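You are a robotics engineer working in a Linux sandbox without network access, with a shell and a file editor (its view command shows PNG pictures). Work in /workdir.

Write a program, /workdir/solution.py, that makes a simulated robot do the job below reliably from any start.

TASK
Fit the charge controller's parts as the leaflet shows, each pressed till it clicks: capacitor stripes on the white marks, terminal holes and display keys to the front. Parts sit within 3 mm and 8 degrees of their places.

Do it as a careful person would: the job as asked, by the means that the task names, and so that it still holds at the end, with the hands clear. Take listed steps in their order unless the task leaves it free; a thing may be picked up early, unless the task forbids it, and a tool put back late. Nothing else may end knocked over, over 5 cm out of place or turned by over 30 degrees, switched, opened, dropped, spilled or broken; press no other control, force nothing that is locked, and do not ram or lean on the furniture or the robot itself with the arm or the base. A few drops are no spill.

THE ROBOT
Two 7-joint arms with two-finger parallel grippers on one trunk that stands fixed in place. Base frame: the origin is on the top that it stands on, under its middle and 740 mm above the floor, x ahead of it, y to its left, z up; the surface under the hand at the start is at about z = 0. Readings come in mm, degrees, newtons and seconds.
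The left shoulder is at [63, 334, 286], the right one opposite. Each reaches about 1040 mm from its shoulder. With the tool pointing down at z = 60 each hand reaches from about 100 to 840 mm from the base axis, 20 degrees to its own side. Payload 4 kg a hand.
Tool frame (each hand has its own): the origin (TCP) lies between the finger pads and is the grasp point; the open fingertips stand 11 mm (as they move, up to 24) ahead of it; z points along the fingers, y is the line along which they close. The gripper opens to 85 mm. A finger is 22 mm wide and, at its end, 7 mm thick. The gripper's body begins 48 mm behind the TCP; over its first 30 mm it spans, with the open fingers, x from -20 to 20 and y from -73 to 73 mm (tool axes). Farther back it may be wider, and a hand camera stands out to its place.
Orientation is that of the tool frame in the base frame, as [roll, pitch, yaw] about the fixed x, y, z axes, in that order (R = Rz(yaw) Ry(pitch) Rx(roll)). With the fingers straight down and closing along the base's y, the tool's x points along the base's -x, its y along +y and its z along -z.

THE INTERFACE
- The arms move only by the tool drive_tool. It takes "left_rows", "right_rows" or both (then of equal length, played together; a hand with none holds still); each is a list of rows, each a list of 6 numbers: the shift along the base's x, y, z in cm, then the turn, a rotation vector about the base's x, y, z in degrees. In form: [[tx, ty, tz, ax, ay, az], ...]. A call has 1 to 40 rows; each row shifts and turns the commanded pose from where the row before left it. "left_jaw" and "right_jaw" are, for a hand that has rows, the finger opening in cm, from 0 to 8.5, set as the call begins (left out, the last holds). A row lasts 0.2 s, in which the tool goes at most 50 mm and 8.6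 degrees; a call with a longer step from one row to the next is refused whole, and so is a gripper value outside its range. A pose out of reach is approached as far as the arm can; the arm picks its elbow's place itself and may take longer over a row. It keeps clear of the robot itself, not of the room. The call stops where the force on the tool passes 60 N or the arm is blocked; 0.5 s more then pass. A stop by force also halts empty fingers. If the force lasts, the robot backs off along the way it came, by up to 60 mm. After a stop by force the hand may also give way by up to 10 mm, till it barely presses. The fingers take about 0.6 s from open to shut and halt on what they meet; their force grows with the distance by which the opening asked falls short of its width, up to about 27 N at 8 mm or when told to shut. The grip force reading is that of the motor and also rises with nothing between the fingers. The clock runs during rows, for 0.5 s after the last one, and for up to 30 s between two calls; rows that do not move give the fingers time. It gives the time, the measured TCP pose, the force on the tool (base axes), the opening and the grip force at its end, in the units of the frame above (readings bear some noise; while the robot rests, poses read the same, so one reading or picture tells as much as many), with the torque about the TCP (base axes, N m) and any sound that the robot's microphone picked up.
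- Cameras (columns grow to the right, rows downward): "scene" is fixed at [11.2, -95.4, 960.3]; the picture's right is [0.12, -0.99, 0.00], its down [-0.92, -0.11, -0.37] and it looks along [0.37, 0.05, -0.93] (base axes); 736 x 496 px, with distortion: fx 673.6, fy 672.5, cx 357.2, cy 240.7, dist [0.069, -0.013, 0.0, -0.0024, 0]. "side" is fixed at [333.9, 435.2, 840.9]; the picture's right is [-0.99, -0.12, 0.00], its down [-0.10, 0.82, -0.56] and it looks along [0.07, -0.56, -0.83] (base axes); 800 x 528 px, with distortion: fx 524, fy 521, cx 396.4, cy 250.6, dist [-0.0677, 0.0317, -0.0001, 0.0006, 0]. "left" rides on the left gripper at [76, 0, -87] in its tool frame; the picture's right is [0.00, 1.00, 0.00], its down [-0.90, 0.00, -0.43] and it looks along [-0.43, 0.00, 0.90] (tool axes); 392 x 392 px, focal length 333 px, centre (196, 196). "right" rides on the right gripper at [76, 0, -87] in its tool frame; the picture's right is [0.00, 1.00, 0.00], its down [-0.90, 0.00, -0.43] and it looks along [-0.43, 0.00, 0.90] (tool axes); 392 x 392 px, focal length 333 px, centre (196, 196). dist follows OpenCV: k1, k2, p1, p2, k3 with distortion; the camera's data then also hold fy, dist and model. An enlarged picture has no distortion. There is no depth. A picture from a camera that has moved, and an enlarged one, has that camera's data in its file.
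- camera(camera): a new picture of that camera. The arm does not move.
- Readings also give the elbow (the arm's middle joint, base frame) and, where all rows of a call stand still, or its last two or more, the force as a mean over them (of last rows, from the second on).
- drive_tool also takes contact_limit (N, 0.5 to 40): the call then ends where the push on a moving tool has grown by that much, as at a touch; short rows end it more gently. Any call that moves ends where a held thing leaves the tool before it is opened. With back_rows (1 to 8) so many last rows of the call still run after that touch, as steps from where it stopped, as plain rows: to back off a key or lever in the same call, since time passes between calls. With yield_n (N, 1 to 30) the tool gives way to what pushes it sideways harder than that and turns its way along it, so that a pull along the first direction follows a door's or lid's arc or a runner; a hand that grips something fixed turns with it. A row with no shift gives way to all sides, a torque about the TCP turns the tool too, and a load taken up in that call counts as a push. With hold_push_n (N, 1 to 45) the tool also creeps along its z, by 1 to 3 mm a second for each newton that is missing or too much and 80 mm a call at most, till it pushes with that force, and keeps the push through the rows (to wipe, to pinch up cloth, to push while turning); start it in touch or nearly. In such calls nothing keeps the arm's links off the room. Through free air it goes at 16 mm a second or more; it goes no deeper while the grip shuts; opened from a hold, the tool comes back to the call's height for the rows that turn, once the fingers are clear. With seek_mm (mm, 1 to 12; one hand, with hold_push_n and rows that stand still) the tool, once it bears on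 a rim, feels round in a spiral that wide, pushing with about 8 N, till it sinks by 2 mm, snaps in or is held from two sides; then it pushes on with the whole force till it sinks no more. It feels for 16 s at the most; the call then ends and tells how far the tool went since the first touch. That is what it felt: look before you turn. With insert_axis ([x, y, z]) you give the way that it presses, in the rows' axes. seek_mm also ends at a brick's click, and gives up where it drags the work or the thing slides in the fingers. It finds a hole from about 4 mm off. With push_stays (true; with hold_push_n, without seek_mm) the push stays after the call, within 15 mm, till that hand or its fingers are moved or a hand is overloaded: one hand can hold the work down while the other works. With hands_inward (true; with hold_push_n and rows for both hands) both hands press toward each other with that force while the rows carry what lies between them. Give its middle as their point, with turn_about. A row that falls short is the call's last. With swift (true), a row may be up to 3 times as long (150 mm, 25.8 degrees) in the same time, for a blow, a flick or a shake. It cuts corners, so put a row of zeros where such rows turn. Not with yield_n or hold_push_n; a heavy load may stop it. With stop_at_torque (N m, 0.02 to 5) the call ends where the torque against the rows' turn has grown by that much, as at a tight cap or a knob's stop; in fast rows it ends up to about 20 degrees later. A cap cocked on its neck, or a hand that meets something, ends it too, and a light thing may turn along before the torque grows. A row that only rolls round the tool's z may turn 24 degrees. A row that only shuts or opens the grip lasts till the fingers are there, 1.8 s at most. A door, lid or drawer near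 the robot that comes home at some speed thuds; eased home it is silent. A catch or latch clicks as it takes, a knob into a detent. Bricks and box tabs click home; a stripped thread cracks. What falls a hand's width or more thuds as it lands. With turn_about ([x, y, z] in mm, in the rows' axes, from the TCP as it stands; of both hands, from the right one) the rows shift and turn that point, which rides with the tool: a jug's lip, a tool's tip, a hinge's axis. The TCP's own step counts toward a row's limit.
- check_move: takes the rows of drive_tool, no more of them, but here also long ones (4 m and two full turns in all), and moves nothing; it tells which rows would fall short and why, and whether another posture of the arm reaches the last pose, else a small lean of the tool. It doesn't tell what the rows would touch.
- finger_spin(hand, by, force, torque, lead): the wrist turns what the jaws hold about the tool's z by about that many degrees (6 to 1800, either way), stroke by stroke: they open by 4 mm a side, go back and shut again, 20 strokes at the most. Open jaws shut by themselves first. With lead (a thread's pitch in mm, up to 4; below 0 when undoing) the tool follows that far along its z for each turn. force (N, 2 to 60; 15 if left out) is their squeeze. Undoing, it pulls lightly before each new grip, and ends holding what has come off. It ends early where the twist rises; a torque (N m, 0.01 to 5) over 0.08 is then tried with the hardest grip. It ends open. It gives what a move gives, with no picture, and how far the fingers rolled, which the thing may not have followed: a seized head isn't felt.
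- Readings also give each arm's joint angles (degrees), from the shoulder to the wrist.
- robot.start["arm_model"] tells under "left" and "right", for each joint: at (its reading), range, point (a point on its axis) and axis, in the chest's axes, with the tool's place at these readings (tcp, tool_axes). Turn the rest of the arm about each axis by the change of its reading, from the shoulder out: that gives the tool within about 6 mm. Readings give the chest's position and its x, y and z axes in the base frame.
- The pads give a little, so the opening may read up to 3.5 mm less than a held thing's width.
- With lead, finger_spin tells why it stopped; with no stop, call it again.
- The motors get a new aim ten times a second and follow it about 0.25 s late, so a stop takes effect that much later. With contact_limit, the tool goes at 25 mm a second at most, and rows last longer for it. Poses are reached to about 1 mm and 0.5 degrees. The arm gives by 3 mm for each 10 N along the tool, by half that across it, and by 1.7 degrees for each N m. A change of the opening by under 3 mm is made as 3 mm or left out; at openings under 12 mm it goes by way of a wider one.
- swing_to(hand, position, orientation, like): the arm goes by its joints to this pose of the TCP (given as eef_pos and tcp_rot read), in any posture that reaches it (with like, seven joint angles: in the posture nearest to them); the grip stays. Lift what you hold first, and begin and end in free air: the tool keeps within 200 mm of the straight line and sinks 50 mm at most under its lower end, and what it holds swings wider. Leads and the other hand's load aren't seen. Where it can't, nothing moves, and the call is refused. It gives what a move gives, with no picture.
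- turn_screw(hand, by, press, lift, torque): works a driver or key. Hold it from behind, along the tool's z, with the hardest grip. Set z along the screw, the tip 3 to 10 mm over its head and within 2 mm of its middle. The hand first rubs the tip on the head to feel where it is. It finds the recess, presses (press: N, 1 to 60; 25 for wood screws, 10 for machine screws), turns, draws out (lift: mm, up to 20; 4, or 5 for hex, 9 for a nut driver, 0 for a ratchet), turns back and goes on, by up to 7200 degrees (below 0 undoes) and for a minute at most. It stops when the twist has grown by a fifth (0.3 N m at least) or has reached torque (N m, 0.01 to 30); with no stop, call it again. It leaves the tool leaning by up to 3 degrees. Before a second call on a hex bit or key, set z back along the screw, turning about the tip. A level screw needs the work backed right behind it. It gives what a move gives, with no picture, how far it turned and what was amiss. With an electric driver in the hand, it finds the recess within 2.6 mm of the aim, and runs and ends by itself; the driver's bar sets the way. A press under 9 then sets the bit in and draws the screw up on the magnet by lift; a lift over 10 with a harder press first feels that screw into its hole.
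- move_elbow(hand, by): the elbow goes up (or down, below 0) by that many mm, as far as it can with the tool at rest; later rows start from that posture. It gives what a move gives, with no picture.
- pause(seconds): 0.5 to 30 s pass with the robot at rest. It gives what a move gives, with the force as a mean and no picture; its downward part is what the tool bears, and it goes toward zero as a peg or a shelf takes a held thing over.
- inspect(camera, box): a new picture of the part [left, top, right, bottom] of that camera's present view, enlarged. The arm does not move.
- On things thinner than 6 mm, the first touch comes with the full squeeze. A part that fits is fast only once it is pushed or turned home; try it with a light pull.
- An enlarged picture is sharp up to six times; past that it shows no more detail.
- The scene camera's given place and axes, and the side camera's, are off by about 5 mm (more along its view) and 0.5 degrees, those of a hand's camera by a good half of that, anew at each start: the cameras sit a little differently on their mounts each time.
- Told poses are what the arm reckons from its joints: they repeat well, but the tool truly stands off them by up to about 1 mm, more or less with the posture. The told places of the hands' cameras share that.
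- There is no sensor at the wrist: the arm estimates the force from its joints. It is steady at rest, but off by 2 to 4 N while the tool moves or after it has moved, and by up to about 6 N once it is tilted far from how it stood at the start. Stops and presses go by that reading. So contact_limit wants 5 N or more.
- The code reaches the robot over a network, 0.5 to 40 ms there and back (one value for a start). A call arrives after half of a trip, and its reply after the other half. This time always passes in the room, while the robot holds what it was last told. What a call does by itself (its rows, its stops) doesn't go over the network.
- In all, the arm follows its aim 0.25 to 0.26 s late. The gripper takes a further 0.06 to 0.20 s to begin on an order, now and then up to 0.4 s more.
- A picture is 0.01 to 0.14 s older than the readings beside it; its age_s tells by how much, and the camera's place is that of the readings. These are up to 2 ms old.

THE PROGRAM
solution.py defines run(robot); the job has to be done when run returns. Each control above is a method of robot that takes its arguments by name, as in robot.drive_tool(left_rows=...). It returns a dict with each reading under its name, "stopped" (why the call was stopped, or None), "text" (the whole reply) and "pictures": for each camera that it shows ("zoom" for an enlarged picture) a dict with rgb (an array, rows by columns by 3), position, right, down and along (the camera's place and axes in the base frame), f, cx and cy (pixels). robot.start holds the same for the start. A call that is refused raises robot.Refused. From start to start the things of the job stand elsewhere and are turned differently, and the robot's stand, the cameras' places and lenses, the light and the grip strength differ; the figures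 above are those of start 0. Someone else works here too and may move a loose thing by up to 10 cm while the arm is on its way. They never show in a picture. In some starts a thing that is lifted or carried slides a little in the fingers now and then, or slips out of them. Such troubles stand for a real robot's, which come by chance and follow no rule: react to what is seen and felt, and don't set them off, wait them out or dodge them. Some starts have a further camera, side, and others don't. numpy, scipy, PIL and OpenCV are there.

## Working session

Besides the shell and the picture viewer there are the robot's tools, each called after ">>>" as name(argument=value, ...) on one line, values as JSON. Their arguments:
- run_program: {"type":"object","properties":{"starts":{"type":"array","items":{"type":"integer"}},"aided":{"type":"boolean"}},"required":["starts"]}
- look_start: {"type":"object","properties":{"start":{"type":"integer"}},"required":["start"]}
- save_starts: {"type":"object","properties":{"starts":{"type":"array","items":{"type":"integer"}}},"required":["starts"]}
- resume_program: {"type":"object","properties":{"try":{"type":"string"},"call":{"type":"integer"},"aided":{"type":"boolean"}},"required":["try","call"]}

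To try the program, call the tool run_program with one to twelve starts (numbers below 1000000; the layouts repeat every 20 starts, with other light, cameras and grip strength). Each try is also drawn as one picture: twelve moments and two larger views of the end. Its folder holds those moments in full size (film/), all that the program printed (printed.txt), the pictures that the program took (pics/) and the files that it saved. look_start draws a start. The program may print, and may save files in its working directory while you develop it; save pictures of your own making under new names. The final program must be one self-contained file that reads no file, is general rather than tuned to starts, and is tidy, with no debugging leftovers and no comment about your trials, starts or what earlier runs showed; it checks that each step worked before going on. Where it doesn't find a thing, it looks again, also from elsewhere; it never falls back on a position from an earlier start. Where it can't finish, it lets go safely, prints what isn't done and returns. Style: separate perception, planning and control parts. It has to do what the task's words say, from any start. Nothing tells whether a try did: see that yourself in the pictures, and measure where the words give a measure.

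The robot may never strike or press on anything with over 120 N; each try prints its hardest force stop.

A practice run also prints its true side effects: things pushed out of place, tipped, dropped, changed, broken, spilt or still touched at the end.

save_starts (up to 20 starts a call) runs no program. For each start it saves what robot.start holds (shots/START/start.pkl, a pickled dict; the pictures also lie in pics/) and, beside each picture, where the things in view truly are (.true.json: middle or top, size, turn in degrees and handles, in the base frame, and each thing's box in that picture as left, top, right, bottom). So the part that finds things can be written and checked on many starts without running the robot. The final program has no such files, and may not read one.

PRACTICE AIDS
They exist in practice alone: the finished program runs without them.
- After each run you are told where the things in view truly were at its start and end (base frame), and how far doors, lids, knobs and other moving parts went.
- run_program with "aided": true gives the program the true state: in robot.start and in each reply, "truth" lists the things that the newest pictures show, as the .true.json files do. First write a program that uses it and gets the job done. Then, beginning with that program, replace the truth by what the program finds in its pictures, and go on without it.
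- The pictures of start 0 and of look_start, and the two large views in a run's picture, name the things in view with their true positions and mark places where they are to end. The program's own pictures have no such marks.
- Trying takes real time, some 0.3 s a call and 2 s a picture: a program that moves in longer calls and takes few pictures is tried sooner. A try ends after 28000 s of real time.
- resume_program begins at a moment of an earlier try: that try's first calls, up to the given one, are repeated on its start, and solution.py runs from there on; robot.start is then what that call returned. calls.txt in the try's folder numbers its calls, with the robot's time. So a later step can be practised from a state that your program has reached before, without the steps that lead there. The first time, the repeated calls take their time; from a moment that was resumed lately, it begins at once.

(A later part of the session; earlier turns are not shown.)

```bash
cd /workdir; ls; wc -l src/*.py; cat src/00_head.py src/10_geometry.py src/20_models.py
```

```text
V.pkl
a1.py
a2.py
a3.py
a3.txt
a4.py
a5.py
an1.py
ba.py
ba2.py
c1.py
cals.pkl
d1.py
dbg.py
dev.py
ds.py
e1.py
e2.py
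e3.py
e4.py
e5.py
ed.py
exlib.py
exp1.py
exp2.py
exp3.py
exp4.py
exp5.py
inj.py
inj2.py
inj3.py
k1.py
k2.py
keep_013.py
lf.py
log.txt
loose.pkl
m1.py
mock.py
pics
pose_020_start69.pkl
pose_020_start73.pkl
poses016.pkl
r1.py
r2.py
r3.py
r4.py
r5.py
r6.py
r7.py
r8.py
refrows.pkl
runs
shots
sm.py
solution.py
src
src_017
src_019
src_020
src_022
src_024
start0
stripes.pkl
t1.py
t10.py
t11.py
t12.py
t13.py
t14.py
t15.py
t16.py
t17.py
t18.py
t19.py
t2.py
t20.py
t21.py
t22.py
t23.py
t3.py
t4.py
t5.py
t6.py
t7.py
t8.py
t9.py
t_ref.py
tr.py
tr2.py
u1.py
u10.py
u11.py
u2.py
u3.py
u4.py
u5.py
u6.py
u7.py
u8.py
u9.py
w1.py
w2.py
w3.py
w4.py
w5.py
w6.py
w7.py
w8.py
x1.py
x2.py
x3.py
x4.out
x4.py
x4b.out
x5.py
x6.py
x7.py
x8.py
x9.py
y1.py
y10.py
y11.py
y12.py
y13.py
y14.py
y2.py
y3.py
y4.py
y5.py
y6.py
y7.py
y8.py
y9.sh
z1.py
z10.py
z11.py
z12.py
z2.py
z3.py
z4.py
z5.py
z6.py
z7.py
z8.py
z9.py
    17 src/00_head.py
   264 src/10_geometry.py
   209 src/20_models.py
    58 src/30_perception.py
   140 src/31_edges.py
    64 src/32_search.py
    23 src/33_calib.py
    45 src/33_ground.py
   178 src/33_loose.py
   168 src/34_bench.py
    86 src/40_plan.py
   127 src/41_kin.py
   384 src/42_grasp.py
   191 src/50_arm.py
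   323 src/60_job.py
  2277 total
"""Fits the parts of a charge controller onto its board, in the leaflet's order.

The file has five parts: geometry, the models of the things, perception,
planning and control. Lengths are in mm, angles in degrees, forces in N.
A pose is a 4 x 4 matrix that maps a thing's own frame into the base frame.
"""
from contextlib import suppress
from dataclasses import dataclass, replace
from functools import cached_property, lru_cache
from itertools import chain, product

import cv2
import numpy as np
from scipy.ndimage import gaussian_filter1d, uniform_filter1d
from scipy.optimize import least_squares
from scipy.spatial.transform import Rotation


# ==========================================================================
# Geometry
# ==========================================================================

UP = np.array([0.0, 0.0, 1.0])


def shift(x=0.0, y=0.0, z=0.0):
    pose = np.eye(4)
    pose[:3, 3] = x, y, z
    return pose


def turn(x=0.0, y=0.0, z=0.0):
    """The pose that turns by the rotation vector (x, y, z)."""
    pose = np.eye(4)
    pose[:3, :3] = cv2.Rodrigues(np.radians([x, y, z], dtype=float))[0]
    return pose


def nudge(step):
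    """The pose for six numbers: a shift and a rotation vector."""
    return shift(*step[:3]) @ turn(*step[3:])


def inverse(pose):
    back = np.eye(4)
    back[:3, :3] = pose[:3, :3].T
    back[:3, 3] = -pose[:3, :3].T @ pose[:3, 3]
    return back


def carry(pose, points):
    return np.asarray(points, float) @ pose[:3, :3].T + pose[:3, 3]


def rotation_vector(matrix):
    return Rotation.from_matrix(matrix[:3, :3]).as_rotvec(degrees=True)


def offset(start, end):
    """The six numbers that nudge `start` into `end`, in the axes of `start`."""
    between = inverse(start) @ end
    return np.r_[between[:3, 3], rotation_vector(between)]


def dot(a, b):
    return np.einsum("...i,...i->...", a, b)


def length(vectors):
    return np.sqrt(dot(vectors, vectors))


def unit(vectors):
    return vectors / np.maximum(length(vectors), 1e-9)[..., None]


def heading(pose):
    """The direction of the pose's x axis, seen from above."""
    return float(np.degrees(np.arctan2(pose[1, 0], pose[0, 0])))


def lean(pose):
    """The angle between the pose's z axis and the vertical."""
    return float(np.degrees(np.arccos(np.clip(pose[2, 2], -1, 1))))


def wrapped(angle, period=360.0):
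    return (angle + period / 2) % period - period / 2


def lattice(xs, ys, zs, spacing):
    axes = [np.linspace(low, high, int((high - low) / spacing) + 2) for low, high in (xs, ys, zs)]
    return np.array(np.meshgrid(*axes)).reshape(3, -1).T


@dataclass
class Solid:
    """A box, or a cylinder round its z axis. A very thin one is a print; a stroke is a print's outline alone."""
    pose: np.ndarray
    half: np.ndarray
    colour: tuple
    round: bool = False
    bevel: float = 0.0
    weight: float = 1.0
    stroke: bool = False

    def corners(self):
        """Points whose hull is the solid."""
        angles = np.radians(np.arange(0, 360, 22.5) if self.round else (45, 135, 225, 315))
        rim = np.c_[np.cos(angles), np.sin(angles)] * (1.0 if self.round else 2 ** 0.5)
        return carry(self.pose, [self.half * (x, y, z) for x, y in rim for z in (-1, 1)])


PRINT = 0.02


def box(middle, size, colour, bevel=0.0, weight=1.0, turned=(0, 0, 0)):
    return Solid(shift(*middle) @ turn(*turned), np.array(size) / 2, colour, False, bevel, weight)


def block(x, y, bottom, top, width, depth, colour, bevel=0.0, weight=1.0):
    return box((x, y, (bottom + top) / 2), (width, depth, top - bottom), colour, bevel, weight)


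def post(x, y, bottom, top, diameter, colour, bevel=0.0, weight=1.0):
    half = np.array([diameter, diameter, top - bottom]) / 2
    return Solid(shift(x, y, (bottom + top) / 2), half, colour, True, bevel, weight)


def patch(x, y, z, width, depth, colour, weight=1.0):
    return block(x, y, z, z + PRINT, width, depth, colour, 0.0, weight)


def spot(x, y, z, diameter, colour, weight=1.0):
    return post(x, y, z, z + PRINT, diameter, colour, 0.0, weight)


def stroke(solid):
    solid.stroke = True
    return solid


def beneath(solid):
    return replace(solid, pose=turn(x=180) @ solid.pose)


def edge_samples(solid, spacing):
    """Points on a solid's edges: rows of point, tangent and the two faces' normals."""
    core = np.maximum(solid.half - solid.bevel, 0.0)
    flat = solid.half[2] < PRINT
    ends = (1,) if flat else (1, -1)
    axes, rows = np.eye(3), []

    def along(half):
        count = max(int(round(2 * half / spacing)), 1)
        return ((np.arange(count) + 0.5) / count * 2 - 1)[:, None] * max(half - 0.3, 0.0)

    if solid.round:
        count = int(max(2 * np.pi * solid.half[0] / spacing, min(6 * solid.half[0], 12)))
        angle = (np.arange(count) + 0.5) * 2 * np.pi / count
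        radial = np.c_[np.cos(angle), np.sin(angle), np.zeros(count)]
        for end in ends:
            rows.append((radial * core[0] + end * core[2] * UP, np.cross(UP, radial), end * UP, radial))
        if solid.half[2] > 1:
            for sense in (1, -1):
                rows.append((along(core[2]) * UP, sense * UP, np.zeros(3), np.zeros(3)))
    else:
        for run, first, second in ((0, 2, 1), (1, 2, 0), (2, 0, 1)):
            if run == 2 and solid.half[2] < 1:
                continue
            for one in (ends if first == 2 else (1, -1)):
                for other in (1, -1):
                    corner = one * core[first] * axes[first] + other * core[second] * axes[second]
                    rows.append((corner + along(core[run]) * axes[run], axes[run],
                                 one * axes[first], other * axes[second]))
    samples = np.concatenate([np.stack(np.broadcast_arrays(*row), axis=1) for row in rows])
    samples = samples @ solid.pose[:3, :3].T
    samples[:, 0] += solid.pose[:3, 3]
    return samples


class Shape:
    """A rigid thing made of solids."""

    def __init__(self, solids, spacing=1.0):
        self.solids = solids
        self.poses = np.array([s.pose for s in solids])
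        self.halves = np.array([s.half for s in solids])
        self.rounds = np.array([s.round for s in solids])
        self.bevels = np.array([s.bevel for s in solids])
        self.strokes = np.array([s.stroke for s in solids])
        self.colours = np.array([s.colour for s in solids], float)
        self.hulls = [s.corners() for s in solids if s.half[2] > PRINT]
        self.corners = np.concatenate(self.hulls)
        self.centre = np.average(self.poses[:, :3, 3], axis=0, weights=self.halves.prod(axis=1))
        edged = [i for i, s in enumerate(solids) if s.weight > 0]
        samples = [edge_samples(solids[i], spacing) for i in edged]
        self.edges = np.concatenate(samples + [np.zeros((0, 4, 3))])
        self.owners = np.repeat(edged, [len(s) for s in samples]).astype(int)
        self.weights = np.array([s.weight for s in solids])[self.owners]

    def outline(self, eye):
        """The edges that face an eye, all in the shape's frame.

        Gives points, tangents, the samples' numbers, and which of them lie
        between two faces in view.
        """
        point, tangent, first, second = np.moveaxis(self.edges, 1, 0)
        sight = unit(eye - point)
        across = unit(np.cross(tangent, sight))
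        flank = ~first.any(axis=1)
        faces = (dot(first, sight) > 0.02).astype(int) + (dot(second, sight) > 0.02)
        flat = self.halves[self.owners, 2] < PRINT
        bevel = self.bevels[self.owners]
        outward = np.where(flat[:, None], second, first + second)
        away = across * np.where(flank | (dot(across, outward) > 0), 1, -1)[:, None]
        reach = np.where(flank, self.halves[self.owners, 0], bevel)
        bulge = np.where((faces == 2)[:, None], unit(first + second), away)
        seen = np.where(flat, dot(first, sight) > 0.15, flank | (faces > 0))
        index = np.flatnonzero(seen)
        crease = (faces == 2) & ~flat
        return (point + bulge * reach[:, None])[index], tangent[index], index, crease[index]


class Scene:
    """Shapes at their poses, to cast rays at."""

    def __init__(self, placed):
        filled = ~np.concatenate([shape.strokes for shape, _ in placed])
        self.poses = np.concatenate([pose @ shape.poses for shape, pose in placed])[filled]
        self.halves, self.rounds, self.bevels, self.colours = (
            np.concatenate([getattr(shape, name) for shape, _ in placed])[filled]
            for name in ("halves", "rounds", "bevels", "colours"))
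        self.things = np.repeat(np.arange(len(placed)), [len(shape.solids) for shape, _ in placed])[filled]

    def cast(self, eyes, rays, shrink=0.0):
        """For each ray: the distance to the first hit, the solid's number (or -1), the normal."""
        eyes = np.broadcast_to(eyes, rays.shape)
        middles = self.poses[:, :3, 3]
        ahead = rays @ middles.T - dot(eyes, rays)[:, None]
        apart = dot(middles, middles) - 2 * eyes @ middles.T + dot(eyes, eyes)[:, None]
        ray, solid = np.nonzero(apart - ahead ** 2 < dot(self.halves, self.halves) + 0.01)
        axes = self.poses[solid, :3, :3]
        origin = np.einsum("nij,ni->nj", axes, eyes[ray] - middles[solid])
        way = np.einsum("nij,ni->nj", axes, rays[ray])
        way[np.abs(way) < 1e-9] = 1e-9
        half = np.maximum(self.halves[solid] - shrink * self.bevels[solid, None], PRINT / 2)
        slack = half / np.abs(way)
        enter, leave = -origin / way - slack, -origin / way + slack
        curved = self.rounds[solid]
        a, b = dot(way[curved, :2], way[curved, :2]), dot(origin[curved, :2], way[curved, :2])
        room = b ** 2 - a * (dot(origin[curved, :2], origin[curved, :2]) - half[curved, 0] ** 2)
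        width = np.where(room > 0, np.sqrt(np.abs(room)), -1.0) / a
        enter[curved, :2], leave[curved, :2] = (-b / a - width)[:, None], (-b / a + width)[:, None]
        depth = enter.max(axis=1)
        hits = np.flatnonzero((depth < leave.min(axis=1)) & (depth > 0))
        hits = hits[np.argsort(-depth[hits])]
        face = enter[hits].argmax(axis=1)
        normal = -np.sign(way[hits]) * np.eye(3)[face]
        side = curved[hits] & (face < 2)
        normal[side] = unit((origin[hits] + depth[hits, None] * way[hits])[side] * (1, 1, 0))
        distance, number, normals = np.full(len(rays), np.inf), np.full(len(rays), -1), np.zeros(rays.shape)
        distance[ray[hits]], number[ray[hits]] = depth[hits], solid[hits]
        normals[ray[hits]] = np.einsum("nij,nj->ni", axes[hits], normal)
        return distance, number, normals

    def buries(self, shape, pose):
        """Whether the body of a shape at that pose would lie largely within these, or under the table."""
        body = shape.corners[shape.corners[:, 2] > -0.1]
        points = carry(pose, lattice(*zip(*(0.6 * end + 0.4 * shape.centre for end in (body.min(0), body.max(0)))), 4))
        local = np.einsum("sij,psi->psj", self.poses[:, :3, :3], points[:, None] - self.poses[:, :3, 3])
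        inside = (np.abs(local) < self.halves).all(axis=2) & ~(self.rounds & (length(local[..., :2]) > self.halves[:, 0]))
        return (inside.any(axis=1) | (points[:, 2] < -2)).mean() > 0.3

    def paint(self, eyes, rays):
        """The colour that each ray meets, roughly shaded, and the shape's number (or -1)."""
        _, number, normal = self.cast(eyes, rays, shrink=0.25)
        colour = self.colours[number] * (0.62 + 0.38 * normal[:, 2:])
        colour[number < 0] = TABLE
        return colour, np.where(number < 0, -1, self.things[number])


# ==========================================================================
# Models. The board's and the trays' frames have x to the right, y to the
# back and z up, with the origin in the top face. A part's frame has the same
# axes when it is fitted, with the origin under the middle of its body.
# ==========================================================================

TABLE, FOAM, STEEL = (32, 78, 75), (160, 160, 157), (150, 155, 150)
LACQUER, WHITE, GOLD, BLACK = (48, 120, 80), (200, 202, 198), (175, 155, 80), (38, 38, 37)
RED, YELLOW, ORANGE = (180, 48, 42), (198, 166, 30), (202, 112, 42)
GREEN, GREY, BLUE, NAVY = (76, 152, 76), (124, 129, 129), (54, 92, 155), (45, 54, 98)
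COPPER, SCREEN, SHADE = (170, 116, 42), (142, 161, 106), (85, 88, 88)

BOARD_HEIGHT = 30.0
TRAY_HEIGHT = 12.0
BENCH_EDGES = np.array([735.0, 525.0])


def board_solids():
    solids = [block(-1, 0, -4, -PRINT, 196, 120, LACQUER, weight=0.3)]
    for side in (1, -1):
        solids += [block(-1 + side * 97.5, 0, -30, 11, 7, 127, STEEL, 0.5, 0.0),
                   block(-1 + side * 107, 0, -30, -27, 40, 127, STEEL, 0.5, 0.0)]
    for x, y, width, depth in ((27, 40, 25.8, 19.8), (69, 40, 25.8, 19.8), (-71, 0, 30.7, 14.7),
                               (-29, 0, 30.7, 14.7), (13, 0, 27.7, 15.8), (65, 0, 45.7, 29.8)):
        solids.append(stroke(patch(x, y, 0, width, depth, WHITE)))
    solids.append(stroke(spot(60, -42, 0, 15.9, WHITE)))
    for x in (-77, -46, -15):
        solids.append(stroke(spot(x, 40, 0, 19.5, WHITE)))
        for angle in range(-45, 46, 15):
            middle = carry(shift(x, 40, 0.06) @ turn(z=angle), (-7.3, 0, 0))
            solids.append(box(middle, (10.6, 3.6, PRINT), WHITE, weight=0.0, turned=(0, 0, angle)))
    holes = [(x + d, 40) for x in (-77, -46, -15) for d in (-5, 5)]
    holes += [(x + d, 0) for x in (-71, -29) for d in (-11, 5, 11)]
    holes += [(5, 0), (21, 0), (56.2, -42), (63.8, -42)]
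    for x, y in holes:
        solids += [stroke(spot(x, y, 0.09, 4.25, GOLD)), spot(x, y, 0.09, 5.2, GOLD, 0.0), spot(x, y, 0.12, 3.15, BLACK, 0.0)]
    for x, colour in ((-79, GREEN), (-52, GREY), (-25, BLUE)):
        solids += [block(x, -42, 0, 10, 23, 13, colour, 0.5, 0.3),
                   patch(x, -42, 10, 17.2, 6.8, tuple(0.45 * np.array(colour)), 0.0)]
    for x, colour in ((7, RED), (35, YELLOW)):
        solids += [patch(x, -42, 0, 25.8, 20, colour), block(x, -42, 0, 10, 23, 9, BLACK, 0.5, 0.3)]
    solids.append(block(65, 0, 0, 8, 24, 5.8, BLACK, 0.4, 0.3))
    solids += [post(65 + x, y, 0, 8, 4, WHITE, 0.0, 0.3) for x in (-18, 18) for y in (-10.5, 10.5)]
    solids += [block(84, -42, 0, 7, 12, 12, STEEL, 0.3, 0.3), post(84, -42, 7, 19.5, 6, STEEL, 0.7, 0.0)]
    for x in (27, 69):
        solids += [block(x, 40, 0, 10, 10, 4.5, BLACK, 0.3, 0.3), block(x, 40, 10, 16, 10, 2.5, STEEL, 0.5, 0.0)]
    return solids


def pins(places, length=4.0):
    return [post(x, 0, -length, 0, 1.8, STEEL, 0.4, 0.8) for x in places]


def fuse_solids(colour):
    blades = [block(x, 0, -6, 0, 5, 1.2, STEEL, 0.3, 0.3) for x in (-4.6, 4.6)]
    return [block(0, 0, 0, 13, 19, 5, colour, 0.5), patch(0, 0, 13, 6, 3.5, tuple(0.6 * np.array(colour)), 0.0)] + blades


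def terminal_solids(colour):
    solids = [block(0, 0, 0, 13.6, 20, 13, colour, 0.6), block(0, 0, -7, 0, 16.6, 6.2, colour, 0.5, 0.3)]
    for x in (-5, 5):
        solids += [post(x, 1.2, 13.6, 14.0, 4.8, STEEL, 0.0, 0.3),
                   box((x, -6.5, 6), (6, 6, PRINT), BLACK, turned=(90, 0, 0))]
    return solids


def relay_solids():
    return [block(0, 0, 0, 22, 29, 12.7, ORANGE, 0.6), patch(-10.5, 0, 22, 5, 9, BLACK)] + pins((-11, 5, 11))


def capacitor_solids():
    solids = [post(0, 0, 0, 30, 18, NAVY, 1.0), spot(0, 0, 30, 13.8, WHITE)]
    for angle in (-24, 0, 24):
        middle = carry(turn(z=angle), (-7.75, 0, 15.1))
        solids.append(box(middle, (2.6, 3.7, 29.9), WHITE, 0.2, 1.0, (0, 0, angle)))
    return solids + pins((-5, 5))


def buzzer_solids():
    return [post(0, 0, 0, 10, 14, BLACK, 0.5), spot(0, 0, 10, 3, GOLD, 2.0)] + pins((-3.8, 3.8))


def knob_solids():
    return [post(0, 0, 0, 14.6, 16.6, STEEL, 0.8, 0.3), spot(0, 0, 15, 14.8, STEEL), beneath(spot(0, 0, 0, 7.5, SHADE))]


def heat_sink_solids():
    fins = [block(3.8 * i, 0, 0, 26, 1.3, 18, BLACK) for i in range(-3, 4)]
    return fins + [block(0, 0, 0, 26, 16, 9, BLACK), block(0, 0, 0, 26, 23, 2, BLACK), beneath(patch(0, 0, 0, 10.8, 5.3, (2, 2, 2)))]


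def choke_solids():
    solids = [block(0, 0, 0, 3, 26, 14, BLACK, 0.4)]
    for angle in range(0, 360, 20):
        ring = shift(z=16) @ turn(y=angle) @ shift(x=8.7)
        solids.append(Solid(ring, np.array([4.4, 4.4, 2.3]), COPPER, True, 0.0, 0.15))
    return solids + pins((-8, 8))


def display_solids():
    solids = [block(0, 0, 0, 1.6, 44, 28, BLUE), block(0, 3.5, 1.6, 9, 40, 19, BLACK, 0.4),
              patch(0, 3.5, 9, 36.4, 15.4, SCREEN), block(0, 0, -6, 0, 18, 1.5, BLACK, 0.0, 0.0)]
    return solids + [post(x, -10, 1.6, 5.5, 4.5, WHITE) for x in (-12, 0, 12)]


BOARD = Shape(board_solids(), spacing=1.5)


@dataclass(eq=False)
class Kind:
    """A kind of part.

    size: of its body, where fingers can grip it. lead: how far it travels into
    its seat. tips: the fingertips' height over the body's underside when it
    stands. period: the smallest turn after which it fits again. stiff: its seat
    grips it all the way in. roll: how far it may turn unseen between the fingers.
    """
    name: str
    shape: Shape
    size: tuple
    lead: float
    tips: float
    period: float
    stiff: bool = False
    roll: float = 0.0

    @property
    def round(self):
        return self.shape.solids[0].round

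    @property
    def entered(self):
        """Lower than this over its seat, it is in and not on the rim."""
        return min(self.lead - 1.2, 4.5)

    @property
    def feet(self):
        """The length and the width of what stands out under its body."""
        corners = self.shape.corners[self.shape.corners[:, 2] < -1]
        return np.ptp(corners[:, :2], axis=0) if len(corners) else np.zeros(2)

    def middle(self, pose):
        return carry(pose, (0, 0, self.size[2] / 2))


RED_FUSE = Kind("red fuse", Shape(fuse_solids(RED), 0.7), (19, 5, 13), 6, 2.5, 180, stiff=True)
YELLOW_FUSE = Kind("yellow fuse", Shape(fuse_solids(YELLOW), 0.7), (19, 5, 13), 6, 2.5, 180, stiff=True)
BUZZER = Kind("buzzer", Shape(buzzer_solids(), 0.7), (14, 14, 10), 4, 2, 180, roll=90)
DISPLAY = Kind("display module", Shape(display_solids()), (40, 19, 9), 6, 3.5, 360, stiff=True)
GREEN_BLOCK = Kind("green terminal block", Shape(terminal_solids(GREEN)), (20, 13, 14), 7, 3, 360)
GREY_BLOCK = Kind("grey terminal block", Shape(terminal_solids(GREY)), (20, 13, 14), 7, 3, 360)
BLUE_BLOCK = Kind("blue terminal block", Shape(terminal_solids(BLUE)), (20, 13, 14), 7, 3, 360)
KNOB = Kind("menu knob", Shape(knob_solids(), 0.7), (17, 17, 15), 9, 3, 180)
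RELAY = Kind("relay", Shape(relay_solids()), (29, 12.7, 22), 4, 5, 360)
CHOKE = Kind("ring choke", Shape(choke_solids()), (26, 9, 29), 4, 6, 180)
HEAT_SINK = Kind("heat sink", Shape(heat_sink_solids(), 1.5), (24, 18, 26), 16, 11, 180)
CAPACITOR = Kind("capacitor", Shape(capacitor_solids()), (18, 18, 30), 4, 10, 360, roll=20)

# The leaflet's steps in their order: each part with its seat on the board.
LEAFLET = (
    (RED_FUSE, (6.8, -42, 10)), (YELLOW_FUSE, (35.7, -42, 10)),
    (BUZZER, (60, -42, 0)),
    (DISPLAY, (64.7, 0, 8)),
    (GREEN_BLOCK, (-79, -42, 10)), (GREY_BLOCK, (-52, -42, 10)), (BLUE_BLOCK, (-25, -42, 10)),
    (KNOB, (84, -42, 10.4)),
    (RELAY, (-71, 0, 0)), (RELAY, (-29, 0, 0)),
    (CHOKE, (13, 0, 0)),
    (HEAT_SINK, (27, 40, 0)), (HEAT_SINK, (69, 40, 0)),
    (CAPACITOR, (-77, 40, 0)), (CAPACITOR, (-46, 40, 0)), (CAPACITOR, (-15, 40, 0)),
)

# The kit's two trays: each part with its slot and the way it is packed.
PACKING = (
    ((CAPACITOR, -50, 55, 0), (CAPACITOR, 0, 55, 180),
     (RELAY, -50, 0, 0), (GREY_BLOCK, 0, 0, 0), (RELAY, 50, 0, 180),
     (BLUE_BLOCK, -50, -55, 0), (YELLOW_FUSE, 0, -55, 0), (GREEN_BLOCK, 50, -55, 180)),
    ((CAPACITOR, -50, 55, 0), (HEAT_SINK, 0, 55, 0), (HEAT_SINK, 50, 55, 0),
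     (CHOKE, -50, 0, 0), (DISPLAY, 50, 0, 0),
     (BUZZER, -50, -55, 0), (RED_FUSE, 0, -55, 0), (KNOB, 50, -55, 0)),
)


def tray_shape(packing):
    """A foam tray with a slot for each part's pins."""
    solids = [block(0, 0, -TRAY_HEIGHT, 0, 152, 156, FOAM, 0.3, 0.4)]
    solids += [patch(x, y, 0, *kind.feet * (1, 1.1) + (1.2, 0.6), BLACK) for kind, x, y, _ in packing if kind.feet.any()]
    return Shape(solids, spacing=1.5)


CAMERA_MOUNT = shift(76, 0, -87) @ turn(y=-25.45) @ turn(z=90)


def fingertip(opening):
    """How far the fingertips stand ahead of the TCP."""
    link = 57.15
    return 24.3 - link + np.sqrt(link ** 2 - (opening / 2 - 5.7) ** 2)


def gripper_shape(opening):
    """The fingers in the tool's frame."""
    tip, solids = fingertip(opening), []
    for side in (1, -1):
        solids += [block(0, side * (opening / 2 + 0.6), tip - 37.5, tip - 3, 22, 1.6, BLACK, weight=0.0),
                   block(0, side * (opening / 2 + 4.2), tip - 37.5, tip - 3, 22, 5.6, (100, 102, 102), weight=0.0),
                   block(0, side * (opening / 2 + 10.5), tip - 37.5, tip - 6, 18, 7, BLACK, weight=0.0),
                   block(0, side * (opening / 2 + 21), -70, tip - 34, 39, 39, BLACK, weight=0.0)]
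    return Shape(solids)
```

```bash
cd /workdir; cat src/30_perception.py src/31_edges.py src/32_search.py
```

```text
# ==========================================================================
# Perception
# ==========================================================================

class View:
    """A picture with its camera's pose and lens. The camera's told height is taken as too low by `datum`."""

    def __init__(self, picture, correction=np.eye(4), datum=0.0):
        self.rgb = np.asarray(picture["rgb"], np.float32)
        axes = np.array([picture["right"], picture["down"], picture["along"]], float).T
        self.told = shift(*picture["position"] + datum * UP)
        self.told[:3, :3] = Rotation.from_matrix(axes).as_matrix()
        self.pose = self.told @ correction
        self.focal = np.array([picture["f"], picture.get("fy", picture["f"])], float)
        self.centre = np.array([picture["cx"], picture["cy"]], float) - 0.5
        self.dist = np.array(picture.get("dist", np.zeros(5)), float)
        self.size = np.array(self.rgb.shape[1::-1])

    @property
    def eye(self):
        return self.pose[:3, 3]

    @property
    def tool(self):
        """For a hand's camera: the tool's pose as the picture was taken."""
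        return self.told @ inverse(CAMERA_MOUNT)

    def scale(self, pose):
        """Pixels to the mm at a pose."""
        return self.focal[0] / np.linalg.norm(pose[:3, 3] - self.eye)

    def project(self, points):
        local = (np.asarray(points, float) - self.eye) @ self.pose[:3, :3]
        flat = local[..., :2] / np.maximum(local[..., 2:], 1.0)
        if self.dist.any():
            k1, k2, p1, p2, k3 = self.dist
            x, y = np.moveaxis(flat, -1, 0)
            r2 = np.minimum(x * x + y * y, 1.0)
            gain = 1 + r2 * (k1 + r2 * (k2 + r2 * k3))
            flat = np.stack([x * gain + 2 * p1 * x * y + p2 * (r2 + 2 * x * x),
                             y * gain + p1 * (r2 + 2 * y * y) + 2 * p2 * x * y], axis=-1)
        return flat * self.focal + self.centre

    def rays(self, pixels):
        flat = (np.asarray(pixels, float) - self.centre) / self.focal
        if self.dist.any():
            flat = cv2.undistortPoints(flat.reshape(-1, 1, 2), np.eye(3), self.dist).reshape(flat.shape)
        return unit(np.concatenate([flat, np.ones_like(flat[..., :1])], axis=-1)) @ self.pose[:3, :3].T

    def inside(self, pixels, margin=0.0):
        return ((pixels >= margin) & (pixels <= self.size - 1 - margin)).all(axis=-1)

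    def sample(self, pixels):
        """The colours at a two-dimensional array of pixels."""
        return cv2.remap(self.rgb, pixels.astype(np.float32), None, cv2.INTER_LINEAR,
                         borderMode=cv2.BORDER_REPLICATE)


OPPONENT = np.array([[0.29, 0.29, 0.29], [0.71, -0.71, 0.0], [0.41, 0.41, -0.82]]).T


class Outline:
    """The edges of a shape that a picture should show, with the change of colour across each."""

    def __init__(self, view, shape, pose, scene):
        points, tangents, index, crease = shape.outline(carry(inverse(pose), view.eye))
        world = carry(pose, points)
        keep = np.flatnonzero(view.inside(view.project(world), 4))
        depth = np.linalg.norm(world[keep] - view.eye, axis=1)
        keep = keep[scene.cast(view.eye, unit(world[keep] - view.eye), shrink=0.5)[0] > depth - 0.5]
        self.view, self.scale = view, view.scale(pose)
        self.points, self.pixels = points[keep], view.project(world[keep])
        self.runs = unit(view.project(carry(pose, self.points + 0.1 * tangents[keep])) - self.pixels)
        self.normals = self.runs[:, ::-1] * (1, -1)

        gap = max(0.3 * self.scale, 0.6)
        sides = np.concatenate([self.pixels - gap * self.normals, self.pixels + gap * self.normals])
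        colours, things = scene.paint(view.eye, view.rays(sides))
        before, behind = np.split(colours, 2)
        border = np.not_equal(*np.split(things, 2))
        owners = shape.owners[index[keep]]
        own = shape.colours[owners]
        self.strokes = shape.strokes[owners]
        alone = np.minimum(length(before - own), length(behind - own)) > 40
        line = 0.5 * (own - LACQUER) * (alone | (shape.halves[owners, 0] < 3))[:, None]
        contrast = np.where(self.strokes[:, None], line, behind - before) @ OPPONENT
        strength = length(contrast)
        shiny = (own == STEEL).all(axis=1)
        self.sense = unit(contrast) * ((length(contrast * (0.4, 1, 1)) > 22) & ~shiny)[:, None]
        self.faint = np.clip(0.15 * strength, 4, 10)
        notable = np.clip(strength / 25 + shiny, border * (before + behind).min(axis=1) / 500, 1)
        self.expected = shape.weights[index[keep]] * np.where(crease[keep], 0.3, 1.0) * notable

    def response(self, slopes):
        """How strongly the slopes of colour (points, trials, channels) speak for each edge."""
        size = length(slopes)
        agree = np.maximum(dot(slopes, self.sense[:, None]), 0)
        return np.where(self.sense.any(axis=1)[:, None], agree ** 2 / np.maximum(size, 1e-3), size)

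    def trace(self, reach):
        """Finds each edge in the picture, within `reach` mm of where it should be."""
        self.found, self.weights = self.pixels, self.expected
        if not len(self.points):
            return self
        width = max(reach * self.scale, 1.5)
        step = max(0.5, width / 24)
        sharp, soft = max(0.7, step) / step, max(0.3 * self.scale, 0.7, step) / step
        margin = int(2.5 * soft) + 1
        steps = np.arange(-int(width / step) - margin - 1, int(width / step) + margin + 2) * step
        line = self.pixels[:, None] + steps[:, None] * self.normals[:, None]
        profile = sum(self.view.sample(line + s * 0.3 * self.scale * self.runs[:, None]) for s in (-1, 0, 1))
        profile = (profile - profile.mean(axis=1, keepdims=True)) / 3 @ OPPONENT
        slopes = np.where(self.strokes[:, None, None], -3 * soft ** 2 * gaussian_filter1d(profile, soft, 1, order=2),
                          2.5 * sharp * gaussian_filter1d(profile, sharp, 1, order=1))
        score, steps = self.response(slopes[:, margin:-margin]), steps[margin:-margin]
        peak = (score[:, 1:-1] >= score[:, :-2]) & (score[:, 1:-1] > score[:, 2:])
        rating = peak * score[:, 1:-1] * np.exp(-0.5 * (steps[1:-1] / width) ** 2)
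        best, row = rating.argmax(axis=1) + 1, np.arange(len(score))
        low, top, high = (score[row, best + d] for d in (-1, 0, 1))
        fine = np.clip(0.5 * (low - high) / np.minimum(low - 2 * top + high, -1e-6), -0.5, 0.5)
        self.found = self.pixels + (steps[best] + fine * step)[:, None] * self.normals
        self.weights = self.expected * rating.any(axis=1) * np.clip((top - 1.5) / self.faint, 0, 1)
        return self

    def misses(self, pose):
        """How far, in pixels, each point lies off its traced edge with the shape at that pose."""
        return dot(self.view.project(carry(pose, self.points)) - self.found, self.normals)

    def rate(self, poses, blur):
        """For each of many poses near its own: the weight of the outline that falls on fitting edges."""
        if not len(self.points):
            return np.zeros(len(poses))
        sigma = max(blur * self.scale, 0.7)
        smooth = cv2.GaussianBlur((self.view.rgb @ OPPONENT).astype(np.float32), (0, 0), sigma)
        world = np.einsum("kij,nj->nki", poses[:, :3, :3], self.points) + poses[:, :3, 3]
        pixels = self.view.project(world).astype(np.float32)
        right, down = (cv2.remap(cv2.Sobel(smooth, -1, *order, scale=2.5 * sigma / 8), pixels, None, cv2.INTER_LINEAR)
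                       for order in ((1, 0), (0, 1)))
        across, along = (right * way[:, :1, None] + down * way[:, 1:, None] for way in (self.normals, self.runs))
        response = np.maximum(self.response(across) - length(along), 0)
        return self.expected @ (response / (response + self.faint[:, None]))


def trials(pose, *ranges):
    """A pose, varied by all combinations of the values given for three shifts and three turns in the base's axes."""
    steps = np.array(np.meshgrid(*ranges), float).reshape(6, -1).T.reshape(-1, 2, 3)
    poses = np.tile(pose, (len(steps), 1, 1))
    poses[:, :3, :3] = Rotation.from_rotvec(steps[:, 1], degrees=True).as_matrix() @ pose[:3, :3]
    poses[:, :3, 3] += steps[:, 0]
    return poses


def span(reach, step):
    return np.arange(-round(reach / step), round(reach / step) + 1) * step


def best_trial(views, shape, pose, poses, others, blur=0.4):
    """Of many poses near `pose`, the one at which the shape's outline best falls on the pictures' edges."""
    scene = Scene([(shape, pose), *others])
    return poses[sum(Outline(view, shape, pose, scene).rate(poses, blur) for view in views).argmax()]


@dataclass
class Fit:
    """A fitted pose; how much of the expected outline bears it out, and how much was in view."""
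    pose: np.ndarray
    support: float
    extent: float
    outlines: list


def fit_pose(views, shape, guess, spread, others=(), reaches=(1.0, 0.5)):
    """Moves a shape from `guess` till its edges lie on those of the pictures.

    `spread` is how far it may go (three shifts and three turns in the base's
    axes); `others` are the shapes round it, with their poses.
    """
    pose, into_axes = guess, np.kron(np.eye(2), guess[:3, :3])
    stiffness = into_axes.T @ np.diag(1 / np.maximum(spread, 1e-3) ** 2) @ into_axes
    for reach in reaches:
        scene = Scene([(shape, pose), *others])
        outlines = [Outline(view, shape, pose, scene).trace(reach) for view in views]
        for cut in (1.2, 0.8, 0.6):
            matrix, pull = stiffness.copy(), stiffness @ offset(pose, guess)
            for outline in outlines:
                miss = outline.misses(pose)
                slopes = np.stack([outline.misses(pose @ nudge(0.01 * e)) - miss for e in np.eye(6)], 1) / 0.01
                trust = np.maximum(1 - (miss / max(cut * reach * outline.scale, 1.2)) ** 2, 0) ** 2
                weight = outline.weights * trust / max(1.0, 0.25 * outline.scale) ** 2
                matrix += slopes.T @ (weight[:, None] * slopes)
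                pull -= slopes.T @ (weight * miss)
            pose = pose @ nudge(np.linalg.solve(matrix, pull))
    extent = sum(outline.expected.sum() for outline in outlines)
    borne = sum(outline.weights[np.abs(outline.misses(pose)) < max(0.35 * outline.scale, 0.8)].sum()
                for outline in outlines)
    return Fit(pose, borne / max(extent, 1e-6), extent, outlines)


def level_grid(middle, radius, cell):
    """The points of a level square round `middle`: rows run along y, columns along x."""
    steps = np.arange(-int(radius / cell), int(radius / cell) + 1) * cell
    x, y = np.meshgrid(steps, steps)
    return np.stack([x, y, np.zeros_like(x)], axis=-1) + middle


def flattened(view, grid, cell):
    """The picture as it falls on a level grid; what it doesn't show is taken as table."""
    pixels = view.project(grid)
    blur = 0.4 * cell * view.focal[0] / np.linalg.norm(grid.mean(axis=(0, 1)) - view.eye)
    colours = cv2.remap(cv2.GaussianBlur(view.rgb, (0, 0), max(blur, 0.3)), pixels.astype(np.float32), None,
                        cv2.INTER_LINEAR)
    colours[~view.inside(pixels)] = TABLE
    return colours


def likeness(colours):
    """Colours in the form in which they are compared: brightness counts less than hue."""
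    return cv2.GaussianBlur((np.sqrt(colours) * 12 @ OPPONENT).astype(np.float32), (0, 0), 0.7)


def search(view, placed, middle, radius, headings, cell, margin=8.0):
    """Finds the level pose, within `radius` of `middle`, at which a group of shapes looks most like the picture.

    Gives the correlation and the pose.
    """
    middle = np.asarray(middle, float)
    size = max(np.abs(carry(pose, shape.edges[:, 0])[:, :2]).max() for shape, pose in placed) * 1.42 + margin
    window, area = level_grid(middle, size, cell), level_grid(middle, int(size / cell) * cell + radius, cell)
    picture = likeness(flattened(view, area, cell))
    rays = unit(window - view.eye).reshape(-1, 3)
    rim = cv2.getStructuringElement(cv2.MORPH_ELLIPSE, (2 * int(margin / cell) + 1,) * 2)
    best = -1.0, shift(*middle)
    for angle in headings:
        pose = shift(*middle) @ turn(z=angle)
        colours, number = Scene([(shape, pose @ at) for shape, at in placed]).paint(view.eye, rays)
        mask = cv2.dilate((number >= 0).reshape(window.shape[:2]).astype(np.uint8), rim)
        scores = correlation(picture, likeness(colours.reshape(window.shape)), mask)
        row, column = np.unravel_index(scores.argmax(), scores.shape)
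        if scores[row, column] > best[0]:
            half = len(window) // 2
            best = float(scores[row, column]), shift(*area[row + half, column + half]) @ turn(z=angle)
    return best


def correlation(picture, template, mask):
    """The normalised correlation of a masked template; flat regions score low."""
    mask = mask.astype(np.float32)
    count = mask.sum()
    template = (template - (template * mask[..., None]).sum(axis=(0, 1)) / count) * mask[..., None]
    power = float((template ** 2).sum())
    spread = cv2.matchTemplate((picture ** 2).sum(axis=2), mask, cv2.TM_CCORR)
    for channel in cv2.split(picture):
        spread -= cv2.matchTemplate(channel, mask, cv2.TM_CCORR) ** 2 / count
    return cv2.matchTemplate(picture, template, cv2.TM_CCORR) / np.sqrt(power * np.maximum(spread, 0.25 * power))


def locate(view, placed, middle, radius, headings):
    """A coarse search for a large thing, then a finer one."""
    _, pose = search(view, placed, middle, radius, headings, 4.0, 12.0)
    return search(view, placed, pose[:3, 3], 8.0, heading(pose) + np.arange(-6, 6.1, 1.5), 2.0)
```

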